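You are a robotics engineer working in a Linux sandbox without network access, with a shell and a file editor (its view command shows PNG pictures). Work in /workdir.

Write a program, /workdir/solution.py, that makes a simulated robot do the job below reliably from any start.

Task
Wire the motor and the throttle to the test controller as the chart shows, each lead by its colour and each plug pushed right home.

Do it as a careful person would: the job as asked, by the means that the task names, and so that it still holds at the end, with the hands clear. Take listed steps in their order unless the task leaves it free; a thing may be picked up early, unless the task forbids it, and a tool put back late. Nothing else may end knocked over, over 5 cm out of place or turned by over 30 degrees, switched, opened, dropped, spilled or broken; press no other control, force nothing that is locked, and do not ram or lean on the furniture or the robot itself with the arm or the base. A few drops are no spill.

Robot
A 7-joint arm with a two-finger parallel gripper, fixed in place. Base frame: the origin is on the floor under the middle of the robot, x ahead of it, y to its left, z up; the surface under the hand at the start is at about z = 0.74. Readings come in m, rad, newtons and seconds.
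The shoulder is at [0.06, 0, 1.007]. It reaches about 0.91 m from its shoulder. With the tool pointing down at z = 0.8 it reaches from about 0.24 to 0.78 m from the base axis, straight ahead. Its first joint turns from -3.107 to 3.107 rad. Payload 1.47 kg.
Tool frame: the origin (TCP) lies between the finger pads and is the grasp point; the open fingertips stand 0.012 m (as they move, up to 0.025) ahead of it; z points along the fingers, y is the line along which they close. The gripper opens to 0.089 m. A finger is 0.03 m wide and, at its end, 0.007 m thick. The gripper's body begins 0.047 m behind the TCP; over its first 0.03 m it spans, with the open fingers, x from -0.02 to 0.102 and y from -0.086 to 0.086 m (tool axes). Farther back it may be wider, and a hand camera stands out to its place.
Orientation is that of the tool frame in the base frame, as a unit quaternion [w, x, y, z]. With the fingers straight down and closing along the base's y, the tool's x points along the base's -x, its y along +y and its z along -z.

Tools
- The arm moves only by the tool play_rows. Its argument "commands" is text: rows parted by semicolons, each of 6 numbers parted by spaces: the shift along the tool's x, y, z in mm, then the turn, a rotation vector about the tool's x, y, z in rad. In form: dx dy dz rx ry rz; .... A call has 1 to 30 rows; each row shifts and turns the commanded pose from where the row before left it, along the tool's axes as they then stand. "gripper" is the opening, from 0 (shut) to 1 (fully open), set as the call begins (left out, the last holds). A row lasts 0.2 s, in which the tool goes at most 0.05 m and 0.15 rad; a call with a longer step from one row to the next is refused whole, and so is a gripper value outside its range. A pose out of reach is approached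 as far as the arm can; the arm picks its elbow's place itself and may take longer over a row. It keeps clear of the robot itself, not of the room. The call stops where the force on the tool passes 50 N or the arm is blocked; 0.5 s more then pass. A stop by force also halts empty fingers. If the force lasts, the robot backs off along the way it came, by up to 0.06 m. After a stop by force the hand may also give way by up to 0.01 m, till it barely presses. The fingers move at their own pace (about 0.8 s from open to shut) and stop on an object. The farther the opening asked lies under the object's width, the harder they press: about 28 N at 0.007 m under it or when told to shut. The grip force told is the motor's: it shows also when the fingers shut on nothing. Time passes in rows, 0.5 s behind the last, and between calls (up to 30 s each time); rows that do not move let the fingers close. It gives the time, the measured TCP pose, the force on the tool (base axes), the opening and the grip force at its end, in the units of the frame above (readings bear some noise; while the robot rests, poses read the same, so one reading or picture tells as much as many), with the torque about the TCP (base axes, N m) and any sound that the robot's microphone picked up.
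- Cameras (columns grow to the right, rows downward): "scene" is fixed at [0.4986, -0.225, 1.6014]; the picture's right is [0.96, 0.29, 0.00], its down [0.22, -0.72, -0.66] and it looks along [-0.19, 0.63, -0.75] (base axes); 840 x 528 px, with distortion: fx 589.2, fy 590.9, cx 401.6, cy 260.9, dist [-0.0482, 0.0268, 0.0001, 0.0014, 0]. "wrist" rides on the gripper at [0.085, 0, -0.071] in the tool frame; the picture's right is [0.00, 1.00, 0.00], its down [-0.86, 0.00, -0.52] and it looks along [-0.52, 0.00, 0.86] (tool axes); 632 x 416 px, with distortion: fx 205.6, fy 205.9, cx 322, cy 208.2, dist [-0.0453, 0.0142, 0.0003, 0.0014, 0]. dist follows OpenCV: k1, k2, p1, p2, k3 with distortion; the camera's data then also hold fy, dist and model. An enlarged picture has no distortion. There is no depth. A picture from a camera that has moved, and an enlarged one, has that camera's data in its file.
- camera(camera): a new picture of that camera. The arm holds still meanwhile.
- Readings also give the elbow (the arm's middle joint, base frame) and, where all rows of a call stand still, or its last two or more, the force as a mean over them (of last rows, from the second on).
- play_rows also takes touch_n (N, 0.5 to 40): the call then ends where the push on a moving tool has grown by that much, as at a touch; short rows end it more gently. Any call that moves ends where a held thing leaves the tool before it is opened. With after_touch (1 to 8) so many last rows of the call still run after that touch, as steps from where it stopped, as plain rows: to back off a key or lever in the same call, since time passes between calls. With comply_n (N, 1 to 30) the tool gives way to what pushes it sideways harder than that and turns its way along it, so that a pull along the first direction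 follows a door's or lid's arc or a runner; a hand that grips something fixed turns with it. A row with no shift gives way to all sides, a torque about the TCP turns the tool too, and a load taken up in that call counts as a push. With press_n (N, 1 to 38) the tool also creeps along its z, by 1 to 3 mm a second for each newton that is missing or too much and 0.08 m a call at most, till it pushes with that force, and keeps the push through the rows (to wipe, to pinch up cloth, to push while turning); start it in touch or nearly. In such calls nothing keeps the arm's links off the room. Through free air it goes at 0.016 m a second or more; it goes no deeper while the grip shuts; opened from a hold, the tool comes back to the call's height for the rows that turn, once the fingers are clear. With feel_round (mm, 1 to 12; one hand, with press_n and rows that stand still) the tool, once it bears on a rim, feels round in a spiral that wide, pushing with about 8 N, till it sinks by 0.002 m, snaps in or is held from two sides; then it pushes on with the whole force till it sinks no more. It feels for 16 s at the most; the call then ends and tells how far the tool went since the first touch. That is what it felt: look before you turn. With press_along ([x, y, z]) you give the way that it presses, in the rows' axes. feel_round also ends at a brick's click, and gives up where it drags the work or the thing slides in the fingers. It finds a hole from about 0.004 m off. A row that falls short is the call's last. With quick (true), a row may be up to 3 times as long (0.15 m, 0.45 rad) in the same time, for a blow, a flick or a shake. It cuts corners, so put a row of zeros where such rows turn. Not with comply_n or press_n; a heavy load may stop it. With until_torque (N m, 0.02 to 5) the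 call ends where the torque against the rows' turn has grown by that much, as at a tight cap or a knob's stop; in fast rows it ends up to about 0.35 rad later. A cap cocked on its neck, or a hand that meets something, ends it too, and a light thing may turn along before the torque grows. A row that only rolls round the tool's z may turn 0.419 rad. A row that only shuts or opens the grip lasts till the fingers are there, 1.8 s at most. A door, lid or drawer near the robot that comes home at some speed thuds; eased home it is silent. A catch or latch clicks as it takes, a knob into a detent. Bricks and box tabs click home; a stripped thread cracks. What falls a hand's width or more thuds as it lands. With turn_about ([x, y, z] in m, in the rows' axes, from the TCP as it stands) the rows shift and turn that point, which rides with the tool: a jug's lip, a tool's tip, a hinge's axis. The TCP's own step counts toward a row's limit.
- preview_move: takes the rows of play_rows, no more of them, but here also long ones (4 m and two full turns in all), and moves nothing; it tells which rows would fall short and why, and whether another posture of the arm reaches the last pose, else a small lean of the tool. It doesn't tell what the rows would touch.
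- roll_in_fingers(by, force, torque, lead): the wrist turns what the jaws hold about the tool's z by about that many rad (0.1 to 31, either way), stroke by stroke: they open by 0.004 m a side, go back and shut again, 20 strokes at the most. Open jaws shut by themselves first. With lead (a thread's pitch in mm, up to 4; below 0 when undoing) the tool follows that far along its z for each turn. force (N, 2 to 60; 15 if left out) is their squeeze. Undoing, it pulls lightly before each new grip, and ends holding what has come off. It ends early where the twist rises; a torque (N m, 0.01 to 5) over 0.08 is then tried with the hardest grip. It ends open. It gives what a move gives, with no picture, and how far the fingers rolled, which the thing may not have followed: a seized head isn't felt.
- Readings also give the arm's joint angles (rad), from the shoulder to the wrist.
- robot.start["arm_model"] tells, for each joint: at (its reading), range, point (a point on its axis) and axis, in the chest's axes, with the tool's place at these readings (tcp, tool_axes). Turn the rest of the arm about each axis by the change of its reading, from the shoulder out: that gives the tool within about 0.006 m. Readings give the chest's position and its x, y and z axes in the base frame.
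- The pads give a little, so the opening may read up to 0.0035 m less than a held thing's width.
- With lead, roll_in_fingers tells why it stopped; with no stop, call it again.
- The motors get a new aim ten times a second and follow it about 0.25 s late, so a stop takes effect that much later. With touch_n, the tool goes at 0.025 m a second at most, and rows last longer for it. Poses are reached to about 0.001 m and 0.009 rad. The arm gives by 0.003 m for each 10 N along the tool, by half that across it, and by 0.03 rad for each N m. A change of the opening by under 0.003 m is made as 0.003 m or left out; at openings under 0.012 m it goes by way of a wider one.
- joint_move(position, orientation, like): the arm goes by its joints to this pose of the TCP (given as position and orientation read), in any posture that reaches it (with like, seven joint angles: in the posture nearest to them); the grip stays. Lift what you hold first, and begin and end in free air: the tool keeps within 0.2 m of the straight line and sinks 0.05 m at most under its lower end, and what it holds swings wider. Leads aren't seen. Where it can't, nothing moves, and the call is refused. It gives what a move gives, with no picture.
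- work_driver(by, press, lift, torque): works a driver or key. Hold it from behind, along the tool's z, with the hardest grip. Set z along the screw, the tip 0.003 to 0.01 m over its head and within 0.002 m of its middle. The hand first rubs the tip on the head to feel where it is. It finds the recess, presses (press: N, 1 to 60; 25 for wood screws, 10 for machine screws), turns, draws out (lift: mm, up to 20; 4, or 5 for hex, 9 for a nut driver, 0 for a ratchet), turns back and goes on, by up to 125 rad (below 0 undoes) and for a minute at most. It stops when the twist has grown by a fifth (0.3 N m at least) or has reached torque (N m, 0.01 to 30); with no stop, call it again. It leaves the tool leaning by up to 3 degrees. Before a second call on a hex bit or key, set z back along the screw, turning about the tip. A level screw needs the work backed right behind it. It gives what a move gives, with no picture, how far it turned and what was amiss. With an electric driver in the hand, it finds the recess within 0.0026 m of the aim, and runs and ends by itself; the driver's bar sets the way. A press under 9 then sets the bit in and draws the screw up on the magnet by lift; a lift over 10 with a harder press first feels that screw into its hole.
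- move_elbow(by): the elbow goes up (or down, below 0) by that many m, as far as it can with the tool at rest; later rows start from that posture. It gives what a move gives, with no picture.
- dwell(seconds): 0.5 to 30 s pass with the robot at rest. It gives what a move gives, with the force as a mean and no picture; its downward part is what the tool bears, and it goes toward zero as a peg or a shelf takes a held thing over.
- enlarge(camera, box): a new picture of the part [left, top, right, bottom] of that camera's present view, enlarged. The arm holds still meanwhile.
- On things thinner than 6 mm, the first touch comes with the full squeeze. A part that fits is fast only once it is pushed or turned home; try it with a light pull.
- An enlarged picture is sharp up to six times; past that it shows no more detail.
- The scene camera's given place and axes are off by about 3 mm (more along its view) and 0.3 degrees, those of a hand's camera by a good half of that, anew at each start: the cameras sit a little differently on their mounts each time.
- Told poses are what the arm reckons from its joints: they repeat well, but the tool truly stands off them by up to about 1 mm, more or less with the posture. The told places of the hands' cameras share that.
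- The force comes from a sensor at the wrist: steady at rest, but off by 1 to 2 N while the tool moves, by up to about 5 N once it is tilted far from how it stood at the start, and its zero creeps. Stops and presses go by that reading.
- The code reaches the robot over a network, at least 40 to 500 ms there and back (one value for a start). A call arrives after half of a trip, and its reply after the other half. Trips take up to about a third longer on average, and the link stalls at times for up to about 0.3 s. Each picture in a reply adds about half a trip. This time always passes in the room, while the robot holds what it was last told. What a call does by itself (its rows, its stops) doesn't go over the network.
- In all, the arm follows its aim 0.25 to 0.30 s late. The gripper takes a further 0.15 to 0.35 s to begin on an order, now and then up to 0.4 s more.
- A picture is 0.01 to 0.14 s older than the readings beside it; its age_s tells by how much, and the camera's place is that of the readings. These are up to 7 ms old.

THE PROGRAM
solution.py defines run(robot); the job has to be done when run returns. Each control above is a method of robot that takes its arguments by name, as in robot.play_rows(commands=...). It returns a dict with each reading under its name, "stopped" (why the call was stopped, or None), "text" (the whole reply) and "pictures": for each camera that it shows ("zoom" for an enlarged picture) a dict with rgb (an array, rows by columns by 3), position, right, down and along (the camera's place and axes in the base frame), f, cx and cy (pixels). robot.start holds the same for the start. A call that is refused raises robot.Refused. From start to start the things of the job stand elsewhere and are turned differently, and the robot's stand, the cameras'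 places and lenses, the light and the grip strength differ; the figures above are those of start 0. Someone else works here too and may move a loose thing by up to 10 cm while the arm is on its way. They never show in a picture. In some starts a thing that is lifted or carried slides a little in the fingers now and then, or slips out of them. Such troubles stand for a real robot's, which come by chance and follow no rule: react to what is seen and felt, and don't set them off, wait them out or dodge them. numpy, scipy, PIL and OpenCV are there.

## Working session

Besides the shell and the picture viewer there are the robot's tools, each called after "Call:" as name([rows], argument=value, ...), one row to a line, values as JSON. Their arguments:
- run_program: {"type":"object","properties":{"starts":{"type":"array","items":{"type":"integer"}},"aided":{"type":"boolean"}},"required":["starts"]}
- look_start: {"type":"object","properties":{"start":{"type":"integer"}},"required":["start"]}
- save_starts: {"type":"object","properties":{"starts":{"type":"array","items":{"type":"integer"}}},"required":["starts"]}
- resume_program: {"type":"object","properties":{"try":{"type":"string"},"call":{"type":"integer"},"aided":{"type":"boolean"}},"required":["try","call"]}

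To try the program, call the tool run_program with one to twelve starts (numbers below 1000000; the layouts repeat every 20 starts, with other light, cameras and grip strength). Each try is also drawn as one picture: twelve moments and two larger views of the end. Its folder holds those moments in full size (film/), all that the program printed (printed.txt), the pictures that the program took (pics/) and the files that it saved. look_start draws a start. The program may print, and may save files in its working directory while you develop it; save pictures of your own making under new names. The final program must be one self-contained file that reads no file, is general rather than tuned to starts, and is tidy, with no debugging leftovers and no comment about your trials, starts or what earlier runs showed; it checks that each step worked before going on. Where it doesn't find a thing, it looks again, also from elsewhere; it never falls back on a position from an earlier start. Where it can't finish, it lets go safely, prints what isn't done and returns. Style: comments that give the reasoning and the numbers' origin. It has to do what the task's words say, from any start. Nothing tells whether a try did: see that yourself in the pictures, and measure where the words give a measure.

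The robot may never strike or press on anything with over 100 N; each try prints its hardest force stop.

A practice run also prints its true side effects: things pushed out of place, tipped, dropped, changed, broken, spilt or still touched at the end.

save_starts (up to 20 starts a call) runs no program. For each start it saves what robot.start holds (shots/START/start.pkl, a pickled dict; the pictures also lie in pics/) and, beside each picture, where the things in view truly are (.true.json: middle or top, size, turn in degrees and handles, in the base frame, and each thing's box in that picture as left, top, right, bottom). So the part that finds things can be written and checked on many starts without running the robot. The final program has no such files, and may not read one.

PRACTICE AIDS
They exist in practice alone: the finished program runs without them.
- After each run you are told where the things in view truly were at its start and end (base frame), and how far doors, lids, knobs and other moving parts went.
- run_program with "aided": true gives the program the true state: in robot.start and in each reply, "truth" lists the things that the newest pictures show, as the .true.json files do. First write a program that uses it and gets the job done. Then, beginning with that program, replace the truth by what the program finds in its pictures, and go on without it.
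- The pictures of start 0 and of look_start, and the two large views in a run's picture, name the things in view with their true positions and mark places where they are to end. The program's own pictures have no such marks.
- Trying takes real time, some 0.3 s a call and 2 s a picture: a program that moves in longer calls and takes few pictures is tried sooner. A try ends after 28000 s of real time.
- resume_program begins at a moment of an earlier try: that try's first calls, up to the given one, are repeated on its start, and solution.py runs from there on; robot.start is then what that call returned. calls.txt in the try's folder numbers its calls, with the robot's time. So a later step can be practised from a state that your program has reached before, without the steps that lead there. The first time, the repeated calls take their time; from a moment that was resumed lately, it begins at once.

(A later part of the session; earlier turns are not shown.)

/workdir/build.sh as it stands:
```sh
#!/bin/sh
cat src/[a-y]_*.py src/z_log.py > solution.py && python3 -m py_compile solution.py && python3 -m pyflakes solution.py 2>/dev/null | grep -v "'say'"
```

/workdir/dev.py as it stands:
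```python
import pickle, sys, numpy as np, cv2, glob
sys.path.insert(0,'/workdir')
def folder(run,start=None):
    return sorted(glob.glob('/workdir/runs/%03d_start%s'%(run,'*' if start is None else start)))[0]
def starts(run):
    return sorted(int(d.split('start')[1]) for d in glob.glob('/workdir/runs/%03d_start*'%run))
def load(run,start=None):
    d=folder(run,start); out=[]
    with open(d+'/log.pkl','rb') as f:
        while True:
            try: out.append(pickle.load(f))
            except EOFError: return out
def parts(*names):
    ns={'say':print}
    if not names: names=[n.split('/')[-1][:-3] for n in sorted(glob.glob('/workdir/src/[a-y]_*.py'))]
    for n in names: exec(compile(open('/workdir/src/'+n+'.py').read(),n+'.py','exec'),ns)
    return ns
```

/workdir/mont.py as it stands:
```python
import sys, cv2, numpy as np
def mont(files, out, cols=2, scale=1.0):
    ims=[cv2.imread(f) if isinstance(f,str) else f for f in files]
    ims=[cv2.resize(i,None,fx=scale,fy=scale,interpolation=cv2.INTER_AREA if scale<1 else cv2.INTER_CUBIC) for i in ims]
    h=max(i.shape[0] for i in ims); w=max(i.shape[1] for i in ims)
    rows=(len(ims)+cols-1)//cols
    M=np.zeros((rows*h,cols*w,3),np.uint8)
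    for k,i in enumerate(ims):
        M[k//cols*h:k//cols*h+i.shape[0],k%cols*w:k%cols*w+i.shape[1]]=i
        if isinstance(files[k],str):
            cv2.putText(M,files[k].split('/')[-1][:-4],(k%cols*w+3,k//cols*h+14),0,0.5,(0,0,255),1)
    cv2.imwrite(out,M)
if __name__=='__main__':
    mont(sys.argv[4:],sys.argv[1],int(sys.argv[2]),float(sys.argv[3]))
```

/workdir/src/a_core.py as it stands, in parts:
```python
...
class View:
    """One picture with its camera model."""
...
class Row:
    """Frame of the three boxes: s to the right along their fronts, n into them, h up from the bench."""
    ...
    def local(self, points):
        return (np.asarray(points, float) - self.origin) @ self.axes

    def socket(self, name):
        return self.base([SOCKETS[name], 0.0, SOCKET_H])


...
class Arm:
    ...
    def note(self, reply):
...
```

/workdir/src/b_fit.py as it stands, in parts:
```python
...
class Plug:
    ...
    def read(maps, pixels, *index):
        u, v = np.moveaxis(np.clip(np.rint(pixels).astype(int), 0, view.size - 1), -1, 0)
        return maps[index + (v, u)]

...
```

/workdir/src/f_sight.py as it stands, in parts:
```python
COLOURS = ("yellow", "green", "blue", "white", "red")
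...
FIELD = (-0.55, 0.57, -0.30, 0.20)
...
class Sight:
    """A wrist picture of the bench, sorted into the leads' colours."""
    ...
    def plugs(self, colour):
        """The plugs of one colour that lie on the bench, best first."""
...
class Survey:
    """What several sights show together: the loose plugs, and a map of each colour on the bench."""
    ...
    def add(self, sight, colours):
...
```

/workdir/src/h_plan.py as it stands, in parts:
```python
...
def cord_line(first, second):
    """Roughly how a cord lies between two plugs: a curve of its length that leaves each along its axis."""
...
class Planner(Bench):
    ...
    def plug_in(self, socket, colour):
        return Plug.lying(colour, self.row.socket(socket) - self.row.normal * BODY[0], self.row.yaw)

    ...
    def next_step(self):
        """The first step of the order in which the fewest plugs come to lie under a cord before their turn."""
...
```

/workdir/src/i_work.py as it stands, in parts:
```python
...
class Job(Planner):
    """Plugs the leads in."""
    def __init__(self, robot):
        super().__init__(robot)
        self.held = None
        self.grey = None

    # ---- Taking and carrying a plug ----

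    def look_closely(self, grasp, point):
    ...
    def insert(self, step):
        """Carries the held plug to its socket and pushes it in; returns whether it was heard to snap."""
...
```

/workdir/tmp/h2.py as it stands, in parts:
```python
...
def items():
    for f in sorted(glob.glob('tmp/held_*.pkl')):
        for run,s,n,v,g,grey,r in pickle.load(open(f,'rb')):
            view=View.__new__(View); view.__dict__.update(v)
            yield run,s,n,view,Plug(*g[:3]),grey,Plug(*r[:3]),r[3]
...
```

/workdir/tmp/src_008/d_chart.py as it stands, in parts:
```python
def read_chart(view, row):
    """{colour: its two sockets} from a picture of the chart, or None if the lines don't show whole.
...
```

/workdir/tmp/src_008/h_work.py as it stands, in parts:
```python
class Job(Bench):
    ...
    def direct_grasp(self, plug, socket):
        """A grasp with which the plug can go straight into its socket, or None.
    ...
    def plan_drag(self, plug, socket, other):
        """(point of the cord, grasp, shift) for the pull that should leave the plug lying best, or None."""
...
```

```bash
        if own.mean() < 0.85:
            raise Trouble("a cord lies over the %s plug" % plug.colour)
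        self.held = held
        self.awkward.pop()
        self.carry(arm.pose.shifted(UP * (CARRY_H - BODY[2])))
        self.measure_held()

    def carry(self, *poses):
        """Moves the held plug, and stops before a snagged cord could pull another plug out."""
        arm = self.arm
        stopped = arm.go(*poses, step=0.01, touch_n=SNAG_N)
        if arm.width < 0.011:
            colour, self.held = self.held.colour, None
            raise Trouble("the %s plug slipped out of the fingers" % colour)
        if np.linalg.norm(arm.at - poses[-1].at) > 0.005:
            say("carry", stopped)
            raise Trouble("the %s lead couldn't be carried on" % self.held.colour)

    def measure_held(self):
        """Finds how the plug sits between the pads."""
        arm = self.arm
        guess = self.held.carried_by(arm.at, arm.axes)
        view = arm.look(guess.points([0.004, 0, 0]), 4.5)
        fit = fit_held(view, guess, self.grey)
        change = fit.seen_from(guess.at, guess.axes)
        say("held", (change.at * 1000).round(1), np.degrees(turn_vector(change.axes)).round(1), round(fit.support, 2), round(fit.filled, 2))
        if fit.support < 0.45 or fit.filled < 0.5:
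            raise Trouble("the %s plug doesn't show clearly in the fingers" % guess.colour)
        self.held = fit.seen_from(arm.at, arm.axes)

    def way_to(self, goal, lanes):
        """Level corners of a way for the held plug: out to a lane along the row, turning there, and in again."""
        start, outline = self.arm.pose, self.held.points(corners((-0.023, 0.029), (-0.008, 0.008), (-0.007,)))

        def in_lane(pose, n):
            here = self.row.local(pose.at + pose.axes @ self.held.at)[1]
            return pose.shifted(self.row.normal * min(0.0, n - here))

        def clear(pose):
            plug_room = distance_to_things(self.row.local(pose.at + outline @ pose.axes.T), self.seated).min()
            return min(self.room(pose, 0.015), plug_room - 0.002) if in_reach(pose) else -1.0

        ways = [[in_lane(start, n), in_lane(goal, n), goal] for n in lanes]
        rooms = []
        for way in ways:
            rooms.append(min(clear(pose) for a, b in zip([start] + way, way) for pose in a.toward(b, 0.01)))
            if rooms[-1] > min(0.004, clear(start) - 0.0005, clear(goal) - 0.0005):
                return way
        if max(rooms) < -0.002:
            raise Trouble("there is no free way for the %s plug" % self.held.colour)
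        return ways[int(np.argmax(rooms))]

    def let_go(self, height=0.09):
        """Lowers a held plug until it touches, opens the fingers a little and rises straight out of the leads."""
        arm = self.arm
        if self.held is not None and arm.width > 0.011:
            now = self.held.carried_by(arm.at, arm.axes)
            s, n, h = self.row.local(now.at)
            back = max(0.0, n + 0.10) if abs(s) < 0.33 and h > 0.02 else 0.0
            low = arm.pose.shifted(UP * (BODY[2] + 0.002 - h) - self.row.normal * back)
            while self.room(low) < 0 and low.at[2] < arm.at[2]:
                low = low.shifted(UP * 0.004)
            if back > 0.002:
                arm.shift(-self.row.normal * back, step=0.01, touch_n=SNAG_N)
            arm.shift(UP * (low.at[2] - arm.at[2]), step=0.005, touch_n=3)
        self.held = None
        if arm.width < GRIP_OPENING - 0.004:
            arm.grip(GRIP_OPENING)
        goal = arm.pose.raised_to(height)
        # If a cord has caught on a finger, the hand goes down again and steps aside before it rises once more.
        for aside in (-arm.axes[:, 0], arm.axes[:, 1], -arm.axes[:, 1]):
            if goal.at[2] < arm.at[2] + 0.003 or not arm.go(within_reach(goal), step=0.02, touch_n=SNAG_N):
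                return
            say("snag on rising", arm.force)
            step = aside * [0.015, 0.015, 0]
            if self.room(arm.pose.shifted(step - UP * 0.01)) > 0:
                arm.shift(step - UP * 0.01, step=0.005, touch_n=SNAG_N)
                goal = goal.shifted(step)

    # ---- Plugging in ----

    def push(self, line, reach):
        """Pushes along the sockets' axis, at most `reach` past the start; returns (snapped, how far the hand went).

        The arm gives unequally in different directions, so a plain push would cock the plug and jam it. Instead the
        push grows by some newtons at a time, and each step also takes out the side force that the last one left.
        Until the first touch, the steps keep the hand on the line through the point `line`.
        """
        arm, row = self.arm, self.row
        arm.rest(2)
        zero, start, ordered, arm.sounds = arm.force, arm.at, np.zeros(3), ""
        touched, last_steps = False, 0
        for _ in range(40):
            force, went = (arm.force - zero) @ row.axes, (arm.at - start) @ row.normal
            say("  push", round(went * 1000, 1), force.round(1), ((arm.at - line) @ row.axes * 1000)[::2].round(1), arm.sounds)
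            touched |= np.linalg.norm(force) > 2.0
            last_steps += ("snap" in arm.sounds and -force[1] > 20) or -force[1] > PUSH_N - 4
            on_panel = -force[1] > 14 and went < reach[0]
            if last_steps > 2 - ("snap" in arm.sounds) or on_panel or went > reach[1] or arm.width < 0.005:
                break
            step = GIVE * force if touched else 0.7 * (line - arm.at) @ row.axes
            step[1] = GIVE * min(7, PUSH_N + force[1]) if touched else 0.0015
            ordered += row.axes @ step
            if arm.play([np.r_[row.axes @ step @ arm.axes * 1000, 0, 0, 0]]):
                return "snap" in arm.sounds, went
        # Taking back what the arm has given leaves it without force, and the plug where it is.
        arm.play([np.r_[0.9 * (arm.at - start - ordered) @ arm.axes * 1000, 0, 0, 0]])
        say("pushed", round(went * 1000, 1), round(-force[1]), arm.sounds, "left", ((arm.force - zero) @ row.axes).round(1), "off line", ((arm.at - line) @ row.axes * 1000)[::2].round(1))
        return "snap" in arm.sounds, went

    def insert(self, step):
        """Carries the held plug to its socket and pushes it in; returns whether it was heard to snap."""
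        arm, row, socket, colour = self.arm, self.row, step.socket, self.held.colour
        above, gap = UP * (CARRY_H - SOCKET_H), PIN[colour] + 0.0045
        # A plug that is dragged along at the cord's other end has to be drawn clear of the boxes first.
        dragging = step.other is not None and np.linalg.norm(step.other.at - row.socket(socket)) > 0.3
        lanes = (-0.15, -0.18, -0.12, -0.21) if dragging else (-0.06, -0.09, -0.12, -0.15, -0.18, -0.21)
        self.carry(*self.way_to(self.home(self.held, socket, 0.032).shifted(above), lanes))
        for right, up in AIMS:
            self.measure_held()
            if not self.fits(self.home(self.held, socket, 0.003)):
                raise Trouble("the %s plug has slid in the fingers" % colour)
            before = self.home(self.held, socket, gap).shifted(row.axes @ [right, 0, up])
            self.carry(before.shifted(-row.normal * 0.005), before)
            gap_now = gap - (arm.at - before.at) @ row.normal
            # A pin that meets the panel is stopped at once; in its hole it goes 3 mm or more before it gets tight.
            entered = gap_now - PIN[colour] + 0.002
            snapped, went = self.push(before.at, (entered, gap_now + 0.006))
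            if snapped or went > entered + 0.002:
                return snapped
            arm.shift(-row.normal * (0.032 - gap_now + went), step=0.005)
            self.carry(self.home(self.held, socket, 0.032).shifted(above))
        raise Trouble("the %s plug doesn't go into %s" % (colour, socket))

    def gap_at(self, socket, colour):
        """How far a plug stands out of a socket, seen from straight above it; None if there is none."""
        guess = self.plug_in(socket, colour)
        self.station(SOCKETS[socket], -0.035, 0.19, 20, width=GRIP_OPENING)
        fit = fit_seated(self.arm.look(guess.at, 5), guess, self.grey)
        say("seated", socket, (fit.seen_from(guess.at, guess.axes).at * 1000).round(1), round(fit.support, 2), round(fit.filled, 2))
        return -fit.seen_from(guess.at, guess.axes).at[0] if fit.support > 0.45 and fit.filled > 0.5 else None

    def push_home(self, socket, gap):
        """Pushes on the back of a plug's body with the fingers round its boot, where nothing can slide."""
        arm, row, lean = self.arm, self.row, rad(25)
        front = FINGER_HALF * np.cos(lean) + FINGER_TIP * np.sin(lean)
        drop = FINGER_TIP * np.cos(lean) - FINGER_HALF * np.sin(lean)
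        at = row.socket(socket) - row.normal * (gap + 2 * BODY[0] + 0.003 + front) + UP * (drop - 0.001)
        if self.descend(Pose(at, row.yaw, lean), 0.02) > 0.004:
            raise Trouble("something is in the way behind the plug in %s" % socket)
        arm.grip(0.009)
        snapped, _ = self.push(at, (0.0, gap + 0.009))
        arm.grip(0.02)
        arm.shift(-row.normal * 0.002)
        self.let_go()
        return snapped

    def confirm(self, socket, colour, snapped):
        """Looks at a plug in its socket, and pushes it again unless it has snapped in and sits flush.

        The look is good to about 1 mm, and a plug that hasn't snapped in stands out by 2 mm or more.
        """
        self.seated[socket] = colour
        for pushes in range(3):
            gap = self.gap_at(socket, colour)
            if gap is None:
                del self.seated[socket]
                break
            if gap < (0.0018 if snapped else 0.0012) and (snapped or pushes):
                return
            if pushes < 2:
                snapped = self.push_home(socket, max(gap, 0.0))
        raise Trouble("the %s plug isn't home in %s" % (colour, socket))

    # ---- Clearing an awkward plug ----

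    def lay_down(self, step):
        """Lays the held plug where it can be taken better, pointing toward the boxes as far as may be."""
        pose = self.plan_lay_down(self.held, step)
        if pose is not None:
            self.carry(*self.way_to(pose.shifted(UP * (CARRY_H - BODY[2])), (0.2, -0.09, -0.12, -0.15, -0.18)))
            self.arm.go(pose, step=0.005, touch_n=3)
        self.let_go()

    def drag(self, colour, point, grasp, shift):
        """Pinches the cord and draws it over the bench, and the plug behind it."""
        arm = self.arm
        self.awkward.append((colour, point))
        sight = self.look_closely(grasp, point)
        side, offsets = grasp.axes[:, 1], np.arange(-0.012, 0.0121, 0.0005)
        strip = point + offsets[:, None, None] * side + np.linspace(-0.008, 0.008, 9)[:, None] * heading(grasp.yaw)
        profile = ndimage.gaussian_filter1d(sight.read(sight.own[colour], strip).mean(1), 2)
        say("drag", colour, self.row.local(point).round(3), (shift @ self.row.axes).round(3), round(profile.max(), 2), round(offsets[profile.argmax()], 4), round(self.seen.finger_room(colour, point, grasp.yaw), 3))
        if profile.max() < 0.4:
            raise Trouble("the %s cord isn't where it was seen" % colour)
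        grasp = grasp.shifted(side * offsets[profile.argmax()])
        self.descend(grasp.shifted(-UP * 0.002), CORD_OPENING)
        arm.grip(0)
        say("cord width", arm.width, round(arm.at[2] - grasp.at[2], 4))
        if not 0.002 < arm.width < 0.0055:
            raise Trouble("the fingers didn't close on the %s cord alone" % colour)
        start = arm.pose.shifted(UP * 0.016)
        arm.go(start, start.shifted(shift), step=0.01, touch_n=SNAG_N)
        arm.shift(-UP * 0.010, step=0.005, touch_n=3)
        self.let_go()

    # ---- The whole job ----

    def work_on(self, step):
        """Plugs one end of a lead in or, if that can't be done as it lies, shifts it."""
        plug, socket, colour = step.plug, step.socket, step.plug.colour
        say("next", colour, socket, self.row.local(plug.at).round(3), round(np.degrees(wrap(plug.yaw - self.row.yaw))), plug.under, self.is_awkward(colour, plug.at), round(plug.support, 2))
        grasp = self.direct_grasp(plug, socket) or self.any_grasp(plug)
        if grasp and not self.is_awkward(colour, plug.at):
            plug, crowded = self.measure_lying(plug, grasp)
            step, direct = step._replace(plug=plug), self.direct_grasp(plug, socket)
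            grasp = direct or self.any_grasp(plug)
            if grasp and not plug.under:
                self.take(plug, grasp, crowded)
                if not direct or not self.fits(self.home(self.held, socket, 0.002)):
                    return self.lay_down(step)
                snapped = self.insert(step)
                self.held = None
                self.let_go()
                return self.confirm(socket, colour, snapped)
        pull = self.plan_drag(step)
        if pull is None:
            self.awkward.clear()
            raise Trouble("neither the %s plug nor its cord can be taken" % colour)
        return self.drag(colour, *pull)

    def check_all(self):
        """Looks at each socket once more, since a later cord may have tugged at an earlier plug."""
        for socket, colour in sorted(self.seated.items(), key=lambda item: SOCKETS[item[0]]):
            self.confirm(socket, colour, True)

    def wire(self):
        """Returns whether all ten plugs were seen to be home."""
        self.find_boxes()
        self.calibrate()
        self.measure_sockets()
        self.wiring = self.read_wiring()
        # Ten plugs take ten rounds; the rest are for clearing awkward plugs and for second tries.
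        for _ in range(40):
            wanted = {colour: len(self.free_sockets(colour)) for colour in self.wiring if self.free_sockets(colour)}
            socket = None
            try:
                if not wanted:
                    self.check_all()
                    return True
                self.seen = self.survey(wanted)
                step = self.next_step()
                socket = step.socket
                self.work_on(step)
            except (Trouble, self.arm.robot.Refused) as trouble:
                print("Trying again: %s." % str(trouble)[:80])
                say("TROUBLE", trouble)
                self.failures[socket] += 1
                self.let_go(0.2)
        return False


def run(robot):
    job = Job(robot)
    try:
        done = job.wire()
    except (Trouble, robot.Refused) as trouble:
        print("Giving up: %s." % trouble)
        done = False
    if job.row is not None:
        job.let_go()
        job.arm.go(within_reach(job.arm.pose.raised_to(ALOFT_H)))
    if done:
        print("All ten plugs are home.")
    else:
        print("Not done. Sockets not seen to be wired: %s." % ", ".join(name for name in SOCKETS if name not in job.seated))
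E
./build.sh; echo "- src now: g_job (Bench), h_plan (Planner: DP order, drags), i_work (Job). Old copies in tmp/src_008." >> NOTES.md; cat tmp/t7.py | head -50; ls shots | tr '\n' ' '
```

```text
from dev import *
from mont import mont
import time,copy
globals().update(parts())
rows=pickle.load(open('tmp/rows7.pkl','rb')); ims=[]
for s in starts(7):
    L=load(7,s)
    class R: start=L[0][2]
    job=Job(R); arm=job.arm; views=[]; job.row=row=Row(*rows[s][:2]); job.wiring=read_chart(View(R.start['pictures']['scene']),row)
    for n,kw,o in L[1:]:
        if n=='play_rows': arm.note(o)
        else:
            v=View(list(o['pictures'].values())[0]); v.at=v.at+arm.axes@rows[s][2]; views.append((v,copy.copy(arm)))
    t=time.time(); job.seen=S=Survey(row)
    for k in (7,9,11): S.add(Sight(views[k][0],row,views[k][1],{}),COLOURS)
    plugs={c:S.plugs[c][:2] for c in COLOURS}; t1=time.time()
    im=np.zeros(S.steepness.shape+(3,),np.float32)+60*(S.steepness>0)[...,None]
    for c,bgr in dict(yellow=(0,220,255),green=(0,200,0),blue=(255,80,0),white=(255,255,255),red=(0,0,255)).items(): im=np.maximum(im,S.maps[c][...,None]*bgr)
    im=np.ascontiguousarray(im.astype(np.uint8)); px=lambda p: tuple(int(v) for v in (row.local(p)[:2]-FIELD[::2])/S.CELL)
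    order=[]; P=dict(plugs)
    while P: c=job.next_lead(P); order.append(c); del P[c]
    out=[]
    for c in order:
        p,sock,o=job.next_plug(c,plugs[c]); g=job.direct_grasp(p,sock)
        out.append('%s>%s:%s%s'%(c,sock,'%.0f'%np.degrees(g.lean) if g else ('any' if job.any_grasp(p) else 'none'),'/'+p.under if p.under else ''))
        if not g:
            t2=time.time(); d=job.plan_drag(p,sock,o); out[-1]+='(%.1fs)'%(time.time()-t2)
            if d: cv2.arrowedLine(im,px(d[0]),px(d[0]+d[2]),(255,0,255),2)
        for q in plugs[c]:
            for a in S.cord(q): cv2.circle(im,px(a),1,(128,128,128),-1)
    print(s,out,round(t1-t,1)); im=np.ascontiguousarray(im[::-1]); cv2.putText(im,str(s),(5,20),0,.7,(255,255,255),2); ims.append(im)
mont(ims,'tmp/a.png',3,0.85)
0 1 10 11 12 13 14 15 16 17 18 19 2 3 4 5 6 7 8 9 
```

```bash
cd /workdir && python3 - <<'E'
s=open('src/i_work.py').read()
s=s.replace('''        self.grey = None

''','''        self.grey = None
        self.confirmed = set()

''',1)
s=s.replace('''        self.seated[socket] = colour
        for pushes''','''        self.seated[socket] = colour
        self.confirmed.discard(socket)
        for pushes''')
s=s.replace('''and (snapped or pushes):
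                return
''','''and (snapped or pushes):
                return self.confirmed.add(socket)
''')
s=s.replace("if name not in job.seated))","if name not in job.confirmed))")
open('src/i_work.py','w').write(s)
E
./build.sh; cat > tmp/t8.py <<'E'
import sys; sys.path.insert(0,'/workdir')
from dev import *
from mont import mont
import time,copy
ns=parts(); globals().update({k:v for k,v in ns.items() if k[:2]!='__'})
rows=pickle.load(open('tmp/rows7.pkl','rb')); ims=[]
for s in starts(7):
    L=load(7,s)
    class R: start=L[0][2]
    job=Job(R); arm=job.arm; views=[]; job.row=row=Row(*rows[s][:2]); job.wiring=read_chart(View(R.start['pictures']['scene']),row)
    for n,kw,o in L[1:]:
        if n=='play_rows': arm.note(o)
        else:
            v=View(list(o['pictures'].values())[0]); v.at=v.at+arm.axes@rows[s][2]; views.append((v,copy.copy(arm)))
    job.seen=S=Survey(row)
    for k in (7,9,11): S.add(Sight(views[k][0],row,views[k][1],{}),COLOURS)
    im=np.zeros(S.steepness.shape+(3,),np.float32)+60*(S.steepness>0)[...,None]
    for c,bgr in dict(yellow=(0,220,255),green=(0,200,0),blue=(255,80,0),white=(255,255,255),red=(0,0,255)).items(): im=np.maximum(im,S.maps[c][...,None]*bgr)
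    im=np.ascontiguousarray(im.astype(np.uint8)); px=lambda p: tuple(int(v) for v in (row.local(np.r_[p[:2],.74])[:2]-FIELD[::2])/S.CELL)
    for c,(a,b) in job.wiring.items(): cv2.polylines(im,[np.array([px(p) for p in cord_line(job.plug_in(a,c),job.plug_in(b,c))])],False,(150,150,150),1)
    out=[]; costs=[]; ns['say']=lambda *a: costs.append(a[1]); t=time.time(); tm=0
    while len(job.seated)<10:
        t=time.time()
        try: st=job.next_step()
        except Trouble: break
        tm=max(tm,time.time()-t)
        g=job.direct_grasp(st.plug,st.socket)
        out.append(st.socket[:2]+('' if g else '*'))
        if not g:
            t=time.time(); d=job.plan_drag(st); out[-1]+='(%.0fs)'%(time.time()-t)
            if d: cv2.arrowedLine(im,px(d[0]),px(d[0]+d[2]),(255,0,255),2)
        job.seated[st.socket]=st.plug.colour; S.plugs[st.plug.colour].remove(st.plug)
    print(s,costs[0],' '.join(out),round(tm,1)); im=np.ascontiguousarray(im[::-1]); cv2.putText(im,str(s),(5,20),0,.7,(255,255,255),2); ims.append(im)
mont(ims,'tmp/a.png',3,0.7)
E
python3 tmp/t8.py
```

```text
0 0.84 U W B C A mo HA V SP OU 0.2
1 0.57 U A W B mo HA C V SP OU 0.1
2 1.43 U B A W HA mo C*(3s) V SP OU 0.1
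3 0.94 U A B W*(3s) mo HA C V*(0s) SP OU 0.2
4 1.42 U A mo W*(4s) B HA SP OU*(0s) C V 0.1
6 0.48 U W A B mo HA C V SP OU 0.1
7 1.39 A W C U B V mo HA SP OU 0.1
8 0.79 V U A C W B mo HA SP OU 0.1
11 1.89 B U W A*(1s) mo HA C*(2s) V SP*(3s) OU 0.1
13 0.95 U W A B mo HA C*(3s) V SP OU*(0s) 0.1
17 0.65 U W A B mo HA C V*(0s) SP OU 0.1
19 1.49 U B A W mo HA SP*(0s) OU*(0s) C*(2s) V 0.1
```

View /workdir/tmp/a.png

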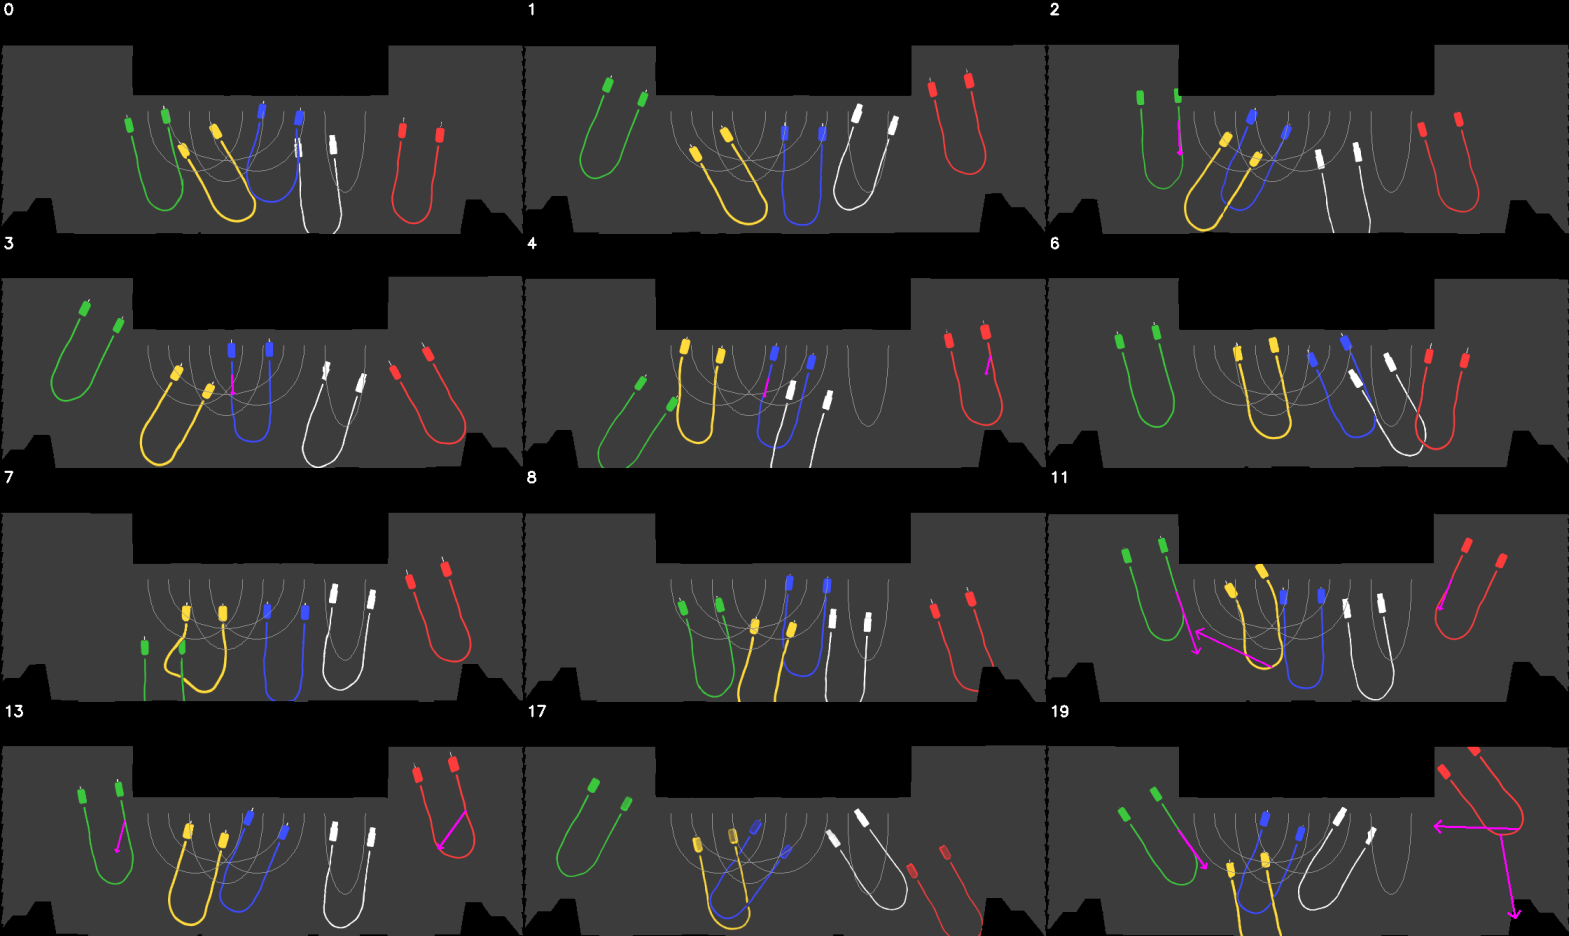

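```bash
cd /workdir && ls && wc -l src/*.py solution.py && cat build.sh show.sh && cat src/a_core.py
```

```text
__pycache__
base.py
build.sh
dev.py
lib.py
mont.py
pic.py
pics
replay.py
runs
shots
show.sh
solution.py
src
start0
tmp
   276 src/a_core.py
   292 src/b_fit.py
    39 src/c_sockets.py
    46 src/d_chart.py
    80 src/e_room.py
   176 src/f_sight.py
   146 src/g_job.py
   220 src/h_plan.py
   353 src/i_work.py
    31 src/z_log.py
  1659 solution.py
  3318 total
#!/bin/sh
cat src/[a-y]_*.py src/z_log.py > solution.py && python3 -m py_compile solution.py && python3 -m pyflakes solution.py 2>/dev/null | grep -v "'say'"
#!/bin/sh
# show.sh RUN START [pattern] : the say-lines of a try, each with the last call number and time
awk '/^#/{n=$1; if($2 ~ /^t=/) t=$2} /^   >/{sub(/^   > /,""); print n, t, $0} /^REFUSED|Traceback|Error/{print}' runs/$(printf %03d $1)_start$2/out.txt | sed 's/np.float64//g; s/np.float32//g; s/  */ /g' | grep -E "${3:-.}" | cut -c1-${4:-200}
import collections
import functools
import itertools

import cv2
import numpy as np
from scipy import ndimage
from scipy.optimize import least_squares
from scipy.spatial import cKDTree
from scipy.spatial.transform import Rotation

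rad = np.radians
UP = np.array([0.0, 0.0, 1.0])
BENCH_Z = 0.74

SOCKETS = {"U": -0.233, "V": -0.189, "W": -0.145, "motor HALL": -0.101, "A": -0.030, "B": 0.014,
           "C": 0.058, "HALL": 0.102, "SPEED": 0.146, "OUT": 0.233}
SOCKET_H = 0.040
SHOULDER = np.array([0.06, 0.0, 1.007])
OPEN = 0.089


def turn(vector):
    return Rotation.from_rotvec(vector).as_matrix()


def turn_vector(matrix):
    return Rotation.from_matrix(matrix).as_rotvec()


def heading(yaw):
    return np.array([np.cos(yaw), np.sin(yaw), 0.0])


def wrap(angle):
    return (angle + np.pi) % (2 * np.pi) - np.pi


class View:
    """One picture with its camera model."""

    def __init__(self, picture):
        self.rgb = np.asarray(picture["rgb"])
        self.at = np.array(picture["position"], float)
        u, _, vt = np.linalg.svd(np.column_stack([picture["right"], picture["down"], picture["along"]]))
        self.axes = u @ vt
        self.f = np.array([picture["f"], picture.get("fy", picture["f"])], float)
        self.centre = np.array([picture["cx"], picture["cy"]], float)
        self.dist = np.array(picture.get("dist", np.zeros(5)), float)
        self.size = np.array(self.rgb.shape[1::-1])

    def pixels(self, points):
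        q = (np.asarray(points, float) - self.at) @ self.axes
        depth = np.maximum(q[..., 2], 1e-4)
        x, y = q[..., 0] / depth, q[..., 1] / depth
        k1, k2, p1, p2, k3 = self.dist
        r2 = np.minimum(x * x + y * y, 6.0)
        gain = 1 + r2 * (k1 + r2 * (k2 + r2 * k3))
        return np.stack([x * gain + 2 * p1 * x * y + p2 * (r2 + 2 * x * x),
                         y * gain + p1 * (r2 + 2 * y * y) + 2 * p2 * x * y], -1) * self.f + self.centre

    def rays(self, pixels):
        matrix = np.array([[self.f[0], 0, self.centre[0]], [0, self.f[1], self.centre[1]], [0, 0, 1]])
        flat = cv2.undistortPointsIter(np.asarray(pixels, float).reshape(-1, 1, 2), matrix, self.dist,
                                       None, None, (3, 30, 1e-9)).reshape(-1, 2)
        return np.c_[flat, np.ones(len(flat))] @ self.axes.T

    def on_plane(self, pixels, point, normal=UP):
        rays = self.rays(pixels)
        return self.at + rays * (((point - self.at) @ normal) / (rays @ normal))[:, None]

    def sample(self, points, image):
        return sample(image, self.pixels(points))


def sample(image, pixels):
    """Bilinear values of a float image at an array of pixels; NaN outside."""
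    grid = np.asarray(pixels, np.float32)
    flat = grid.reshape(-1, grid.shape[-2], 2) if grid.ndim > 1 else grid.reshape(1, 1, 2)
    values = cv2.remap(image, flat, None, cv2.INTER_LINEAR, borderValue=(np.nan,) * 4)
    return values.reshape(grid.shape[:-1] + image.shape[2:])


class Row:
    """Frame of the three boxes: s to the right along their fronts, n into them, h up from the bench."""

    def __init__(self, origin, yaw):
        self.origin, self.yaw = np.array(origin, float), yaw
        self.normal = heading(yaw)
        self.axes = np.column_stack([np.cross(self.normal, UP), self.normal, UP])

    def base(self, local):
        return self.origin + np.asarray(local, float) @ self.axes.T

    def local(self, points):
        return (np.asarray(points, float) - self.origin) @ self.axes

    def socket(self, name):
        return self.base([SOCKETS[name], 0.0, SOCKET_H])


def dark_spots(view):
    """Pixels that are darker than a whole ring round them, at three ring sizes."""
    light = np.log(view.rgb.astype(np.float32).mean(2) + 12)
    depth = np.zeros_like(light)
    for size in (5, 9, 15):
        disc = cv2.getStructuringElement(cv2.MORPH_ELLIPSE, (size, size))
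        ring = disc - cv2.erode(disc, np.ones((3, 3), np.uint8), borderValue=0)
        smooth = cv2.GaussianBlur(light, (0, 0), size / 8)
        depth = np.maximum(depth, cv2.erode(smooth, ring) - smooth)
    v, u = np.nonzero((depth == cv2.dilate(depth, np.ones((7, 7)))) & (depth > 0.15))
    return np.c_[u, v].astype(float), light


def find_row(view):
    """(number of holes seen, Row) for the best match of the socket pattern, or (0, None)."""
    spots, light = dark_spots(view)
    if len(spots) < 5:
        return 0, None
    points = view.on_plane(spots, UP * (BENCH_Z + SOCKET_H))
    reach = np.hypot(points[:, 0], points[:, 1])
    keep = (view.rays(spots)[:, 2] < -0.05) & (reach > 0.3) & (reach < 1.1)
    spots, points = spots[keep], points[keep]
    if len(spots) < 5:
        return 0, None
    along = np.array(list(SOCKETS.values()))
    apart = np.linalg.norm(points[:, None] - points[None], axis=2)
    guesses = []
    for i in range(len(along)):
        for j in range(i + 3, len(along)):
            span = along[j] - along[i]
            a, b = np.nonzero(abs(apart - span) < 0.004 + 0.025 * span)
            step = (points[b] - points[a]) / span
            middle = points[a] - step * along[i]
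            normal = np.cross(UP, step)
            faces_us = (np.sum(normal * middle, 1) > 0.25) & (np.sum(normal * (middle - view.at), 1) > 0)
            guesses.append(np.c_[middle, step][faces_us])
    guesses = np.vstack(guesses)
    if not len(guesses):
        return 0, None
    holes = guesses[:, None, :3] + along[None, :, None] * guesses[:, None, 3:]
    miss = cKDTree(spots).query(view.pixels(holes))[0]
    best = (0, None)
    for k in np.argsort(-(miss < 2.2).sum(1))[:60]:
        # The labels form the same pattern, but only the holes have plain panel all the way below them.
        below = np.array([view.sample(holes[k] - UP * drop, light) for drop in np.arange(0.01, 0.031, 0.005)])
        good = (miss[k] < 2.2) & (below.min(0) - view.sample(holes[k], light) > 0.2) & (np.ptp(below, axis=0) < 0.25)
        score = good.sum() - 0.05 * miss[k][good].sum()
        if score > best[0]:
            best = (score, Row(guesses[k, :3] - UP * SOCKET_H, np.arctan2(guesses[k, 3], -guesses[k, 4])))
    return best


class Pose:
    """A pose of the hand: the TCP, the way that its camera side faces, and how far the fingers lean that way."""

    def __init__(self, at, yaw, lean):
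        self.at, self.lean = np.array(at, float), lean
        # The last joint stands mid-range when the camera faces away from the shoulder, so yaw is unwrapped from there.
        outward = np.arctan2(self.at[1] - SHOULDER[1], self.at[0] - SHOULDER[0])
        self.twist = wrap(yaw - outward)
        self.yaw = outward + self.twist
        x = heading(yaw) * np.cos(lean) + UP * np.sin(lean)
        z = heading(yaw) * np.sin(lean) - UP * np.cos(lean)
        self.axes = np.column_stack([x, np.cross(z, x), z])

    @classmethod
    def of(cls, at, axes):
        ahead = np.cross(UP, axes[:, 1])
        return cls(at, np.arctan2(ahead[1], ahead[0]), np.arctan2(axes[2, 0], axes[:, 0] @ ahead))

    def shifted(self, by):
        return Pose(self.at + by, self.yaw, self.lean)

    def raised_to(self, height):
        return self.shifted(UP * max(0.0, BENCH_Z + height - self.at[2]))

    def toward(self, goal, step=0.035):
        """The poses on the way, one for each row."""
        spin = np.hypot(goal.yaw - self.yaw, goal.lean - self.lean)
        count = int(np.ceil(max(1e-6, np.linalg.norm(goal.at - self.at) / step, spin / 0.13)))
        return [Pose(self.at + t * (goal.at - self.at), self.yaw + t * (goal.yaw - self.yaw),
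                     self.lean + t * (goal.lean - self.lean)) for t in np.arange(1, count + 1) / count]


class Arm:
    """Moves in the base frame. Each move is reckoned from the measured pose, so errors don't add up."""

    def __init__(self, robot):
        self.robot, self.sounds = robot, ""
        self.note(robot.start)
        self.lens = View(robot.start["pictures"]["wrist"])
        # The wrist camera's axes and told place in the tool frame, and how far it truly sits off that place.
        self.mount = self.axes.T @ self.lens.axes
        self.eye = (self.lens.at - self.at) @ self.axes
        self.eye_error = np.zeros(3)

    def note(self, reply):
        self.at = np.array(reply["position"], float)
        w, x, y, z = reply["orientation"]
        self.axes = Rotation.from_quat([x, y, z, w]).as_matrix()
        self.pose = Pose.of(self.at, self.axes)
        self.force = np.array(reply["wrist_force"], float)
        self.width = reply["grip_width"]
        self.joints = np.array(reply["joint angles"], float)
        self.sounds += str(reply.get("heard", ""))
        return reply.get("stopped")

    def play(self, rows, **options):
        """Plays the rows; returns why they were stopped, or None."""
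        for first in range(0, len(rows), 30):
            text = "; ".join(" ".join("%.5f" % v for v in row) for row in rows[first:first + 30])
            stopped = self.note(self.robot.play_rows(commands=text, **options))
            if stopped:
                return stopped
        return None

    def go(self, *goals, step=0.035, **options):
        """Straight from pose to pose, with a still row at each corner so that it isn't cut."""
        rows, last, at, axes = [], self.pose, self.at, self.axes
        for goal in goals:
            if goal is not goals[-1] and len(last.toward(goal, 0.001)) == 1 and abs(goal.yaw - last.yaw) < 0.01:
                continue
            for pose in last.toward(goal, step):
                rows.append(np.r_[(pose.at - at) @ axes * 1000, turn_vector(axes.T @ pose.axes)])
                at, axes = pose.at, pose.axes
            rows.append(np.zeros(6))
            last = goal
        return self.play(rows, **options)

    def swing(self, goal):
        """Goes by the joints, in free air, and ends with the elbow on top.

        High up, the first and third joints stand nearly in line, and straight moves wind them up against each other.
        """
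        x, y, z, w = Rotation.from_matrix(goal.axes).as_quat()
        like = [goal.yaw - goal.twist, 0.3, 0.0, 1.6, 0.0, 1.0, -goal.twist]
        try:
            return self.note(self.robot.joint_move(position=goal.at.tolist(), orientation=[w, x, y, z], like=like))
        except self.robot.Refused:
            return self.go(goal)

    def settle(self, goal):
        """A move ends up to 1 mm off; going again from the measured pose takes that out."""
        for _ in range(2):
            if np.linalg.norm(self.at - goal.at) < 0.0005 or self.go(goal):
                break

    def shift(self, by, **options):
        return self.go(self.pose.shifted(by), **options)

    def rest(self, count=1, **options):
        return self.play([np.zeros(6)] * count, **options)

    def grip(self, width):
        self.rest(gripper=width / OPEN)

    def camera_pose(self, at, yaw, lean):
        """The pose that brings the wrist camera to a point."""
        return Pose(at - Pose(at, yaw, lean).axes @ self.eye, yaw, lean)

    def look(self, point=None, zoom=1.0):
        """A wrist picture, enlarged round a point of the room."""
        if point is None:
            view = View(self.robot.camera(camera="wrist")["pictures"]["wrist"])
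        else:
            self.lens.at, self.lens.axes = self.at + self.axes @ (self.eye + self.eye_error), self.axes @ self.mount
            half = self.lens.size / zoom / 2
            middle = np.clip(self.lens.pixels(point), half, self.lens.size - half)
            box = [int(round(v)) for v in np.r_[middle - half, middle + half]]
            view = View(self.robot.enlarge(camera="wrist", box=box)["pictures"]["zoom"])
        view.at = view.at + self.axes @ self.eye_error
        return view

    def scene(self):
        return View(self.robot.camera(camera="scene")["pictures"]["scene"])
```

```bash
cd /workdir && cat src/g_job.py
```

```text
GRIP_OPENING = 0.027     # 6 mm to spare on each side of a plug
CORD_OPENING = 0.016
CORD_LENGTH = 0.36
CARRY_H = 0.062          # a carried plug and the fingertips then pass 7 mm over the seated plugs
ALOFT_H = 0.26           # a move by the joints may sink 0.05 m; the fingertips then still clear the wheel
SNAG_N = 5               # the least force that pulls a plug out of its socket


class Trouble(Exception):
    """A step didn't work; the hand lets go and the bench is looked over again."""


def grasp_pose(plug, yaw, lean):
    """The pads' front corner 3 mm behind the end of the body, their lowest corner 0.3 mm over the bench."""
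    front = FINGER_HALF * np.cos(lean) + FINGER_TIP * np.sin(lean)
    drop = FINGER_TIP * np.cos(lean) + FINGER_HALF * abs(np.sin(lean))
    return Pose(plug.at + heading(yaw) * (BODY[0] - 0.003 - front) + UP * (drop + 0.0003 - BODY[2]), yaw, lean)


def holding(held, at, yaw):
    """The hand's pose that brings a held plug level, to this place and pointing this way."""
    axes = turn(UP * yaw) @ held.axes.T
    pose = Pose.of(at, axes)
    return pose.shifted(-pose.axes @ held.at)


class Bench:
    """The hand at the bench: finding the boxes, looking, and moving clear of things."""

    def __init__(self, robot):
        self.arm = Arm(robot)
        self.row = None
        self.seated = {}

    def room(self, pose, width=GRIP_OPENING):
        return hand_room(self.row, pose, width, self.seated)

    def fits(self, pose, width=GRIP_OPENING):
        return in_reach(pose) and self.room(pose, width) > 0

    def move(self, *poses, **options):
        stopped = self.arm.go(*poses, step=0.03, **options)
        if stopped or np.linalg.norm(self.arm.at - poses[-1].at) > 0.008:
            raise Trouble("the hand didn't get where it was sent")

    def travel(self, goal, width):
        """With the hand empty: up as far as the way needs, across, and down. Nothing on the bench overhangs it."""
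        arm, opening = self.arm, {"gripper": width / OPEN}
        aloft = [within_reach(pose.raised_to(ALOFT_H)) for pose in (arm.pose, goal)]
        by_joints = max(arm.at[2], goal.at[2]) > BENCH_Z + 0.16
        for height in np.arange(0.09, 0.34, 0.03):
            start, end = arm.pose.raised_to(height), goal.raised_to(height)
            legs = [(start, aloft[0]), (aloft[1], end)] if by_joints else [(start, end)]
            if min(self.room(pose, max(width, arm.width)) for a, b in legs for pose in [a] + a.toward(b, 0.02)) > 0.012:
                break
        if start.at[2] > arm.at[2] + 0.002 and abs(width - arm.width) > 0.005:
            self.move(start)
        if not by_joints:
            return self.move(start, end, goal, **opening)
        if arm.at[2] < BENCH_Z + ALOFT_H - 0.005:
            self.move(start, aloft[0], **opening)
        if arm.swing(aloft[1]):
            raise Trouble("the hand was stopped on its way")
        return self.move(end, goal, **opening)

    def station(self, s, n, h, lean, width=OPEN):
        """Brings the wrist camera to a place in the row's frame, or as near as the arm reaches."""
        self.travel(within_reach(self.arm.camera_pose(self.row.base([s, n, h]), self.row.yaw, rad(lean))), width)
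        self.arm.rest()

    def find_boxes(self):
        """A first, rough place of the row, from the start's pictures or from others with the hand swung aside."""
        arm = self.arm
        views = [View(picture) for picture in arm.robot.start["pictures"].values()]
        for swing in (0.4, -0.8, -0.4, None):
            score, self.row = max((find_row(view) for view in views), key=lambda found: found[0])
            if score > 4.5:
                break
            if swing is None:
                raise Trouble("the sockets are nowhere in sight")
            arm.shift(SHOULDER + turn(UP * swing) @ (arm.at - SHOULDER) - arm.at)
            views = [arm.look(), arm.scene()]

    def calibrate(self):
        """The camera's told place can be 7 mm off, so measure it against the fingers, over the grey bench."""
        arm = self.arm
        for s in (0.0, 0.15, -0.15, 0.3):
            self.station(s, -0.12, 0.36, 15, width=0.03)
            arm.grip(0.03)
            view = arm.look(arm.at + arm.axes @ [0.005, 0, 0.02], 6)
            offset, miss = camera_offset(view, arm.at, arm.axes, arm.width)
            say("camera", (offset * 1000).round(2), np.percentile(miss, [50, 75]))
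            if np.sort(miss)[len(miss) * 3 // 4] < 0.0002:
                arm.eye_error = offset
                return
        raise Trouble("the fingers don't show clearly in the wrist camera")

    def measure_sockets(self):
        """An overview, then five close pictures along the row, all with the hand turned alike."""
        for s, n in ((0.0, -0.12), (0.05, -0.16), (-0.05, -0.14)):
            self.station(s, n, 0.36 if s == 0 else 0.30, 15)
            score, row = find_row(self.arm.look())
            if score < 4.5 or np.linalg.norm(row.origin - self.row.origin) > 0.04:
                continue
            self.row, views = row, []
            for s in (-0.2, -0.1, 0.0, 0.1, 0.2):
                self.station(s, -0.10, 0.21, 20)
                views.append(self.arm.look(row.base([s, 0, SOCKET_H]), 2.2))
            for _ in range(2):
                row, holes, miss = fit_row(views, row)
            say("row", score, row.origin, np.degrees(row.yaw), holes, miss)
            if holes >= 8 and miss < 0.0004:
                self.row = row
                return
        raise Trouble("the sockets can't be measured")

    def read_wiring(self):
        """The chart, from the scene camera; if the arm hides it, from another picture with the arm elsewhere."""
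        wiring = read_chart(View(self.arm.robot.start["pictures"]["scene"]), self.row)
        for s in (0.0, 0.3, -0.3, 0.15, -0.15):
            if wiring:
                return wiring
            self.station(s, -0.18, 0.25, 10)
            wiring = read_chart(self.arm.scene(), self.row)
        if wiring:
            return wiring
        raise Trouble("the chart can't be read")

    def sight(self, point, zoom):
        return Sight(self.arm.look(point, zoom), self.row, self.arm, self.seated)

    def survey(self, wanted):
        """Looks the bench over from three places, and from more while any of the wanted plugs doesn't show well."""
        survey, side = Survey(self.row), 1 if self.row.local(self.arm.at)[0] > 0 else -1
        stations = [(0.30 * side, -0.07, 0.38), (0.0, -0.12, 0.38), (-0.30 * side, -0.07, 0.38),
                    (-0.17 * side, -0.12, 0.28), (0.17 * side, -0.12, 0.28), (0.42 * side, 0.04, 0.38),
                    (0.0, -0.22, 0.34), (-0.42 * side, 0.04, 0.38)]
        for k, (s, n, h) in enumerate(stations):
            found = {colour: sum(plug.support > 0.7 for plug in survey.plugs[colour]) for colour in wanted}
            if k >= 3 and all(found[colour] >= count for colour, count in wanted.items()):
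                break
            self.station(s, n, h, 18)
            survey.add(self.sight(self.row.base([s, n - 0.03, 0]), 1.7), wanted)
        return survey
```

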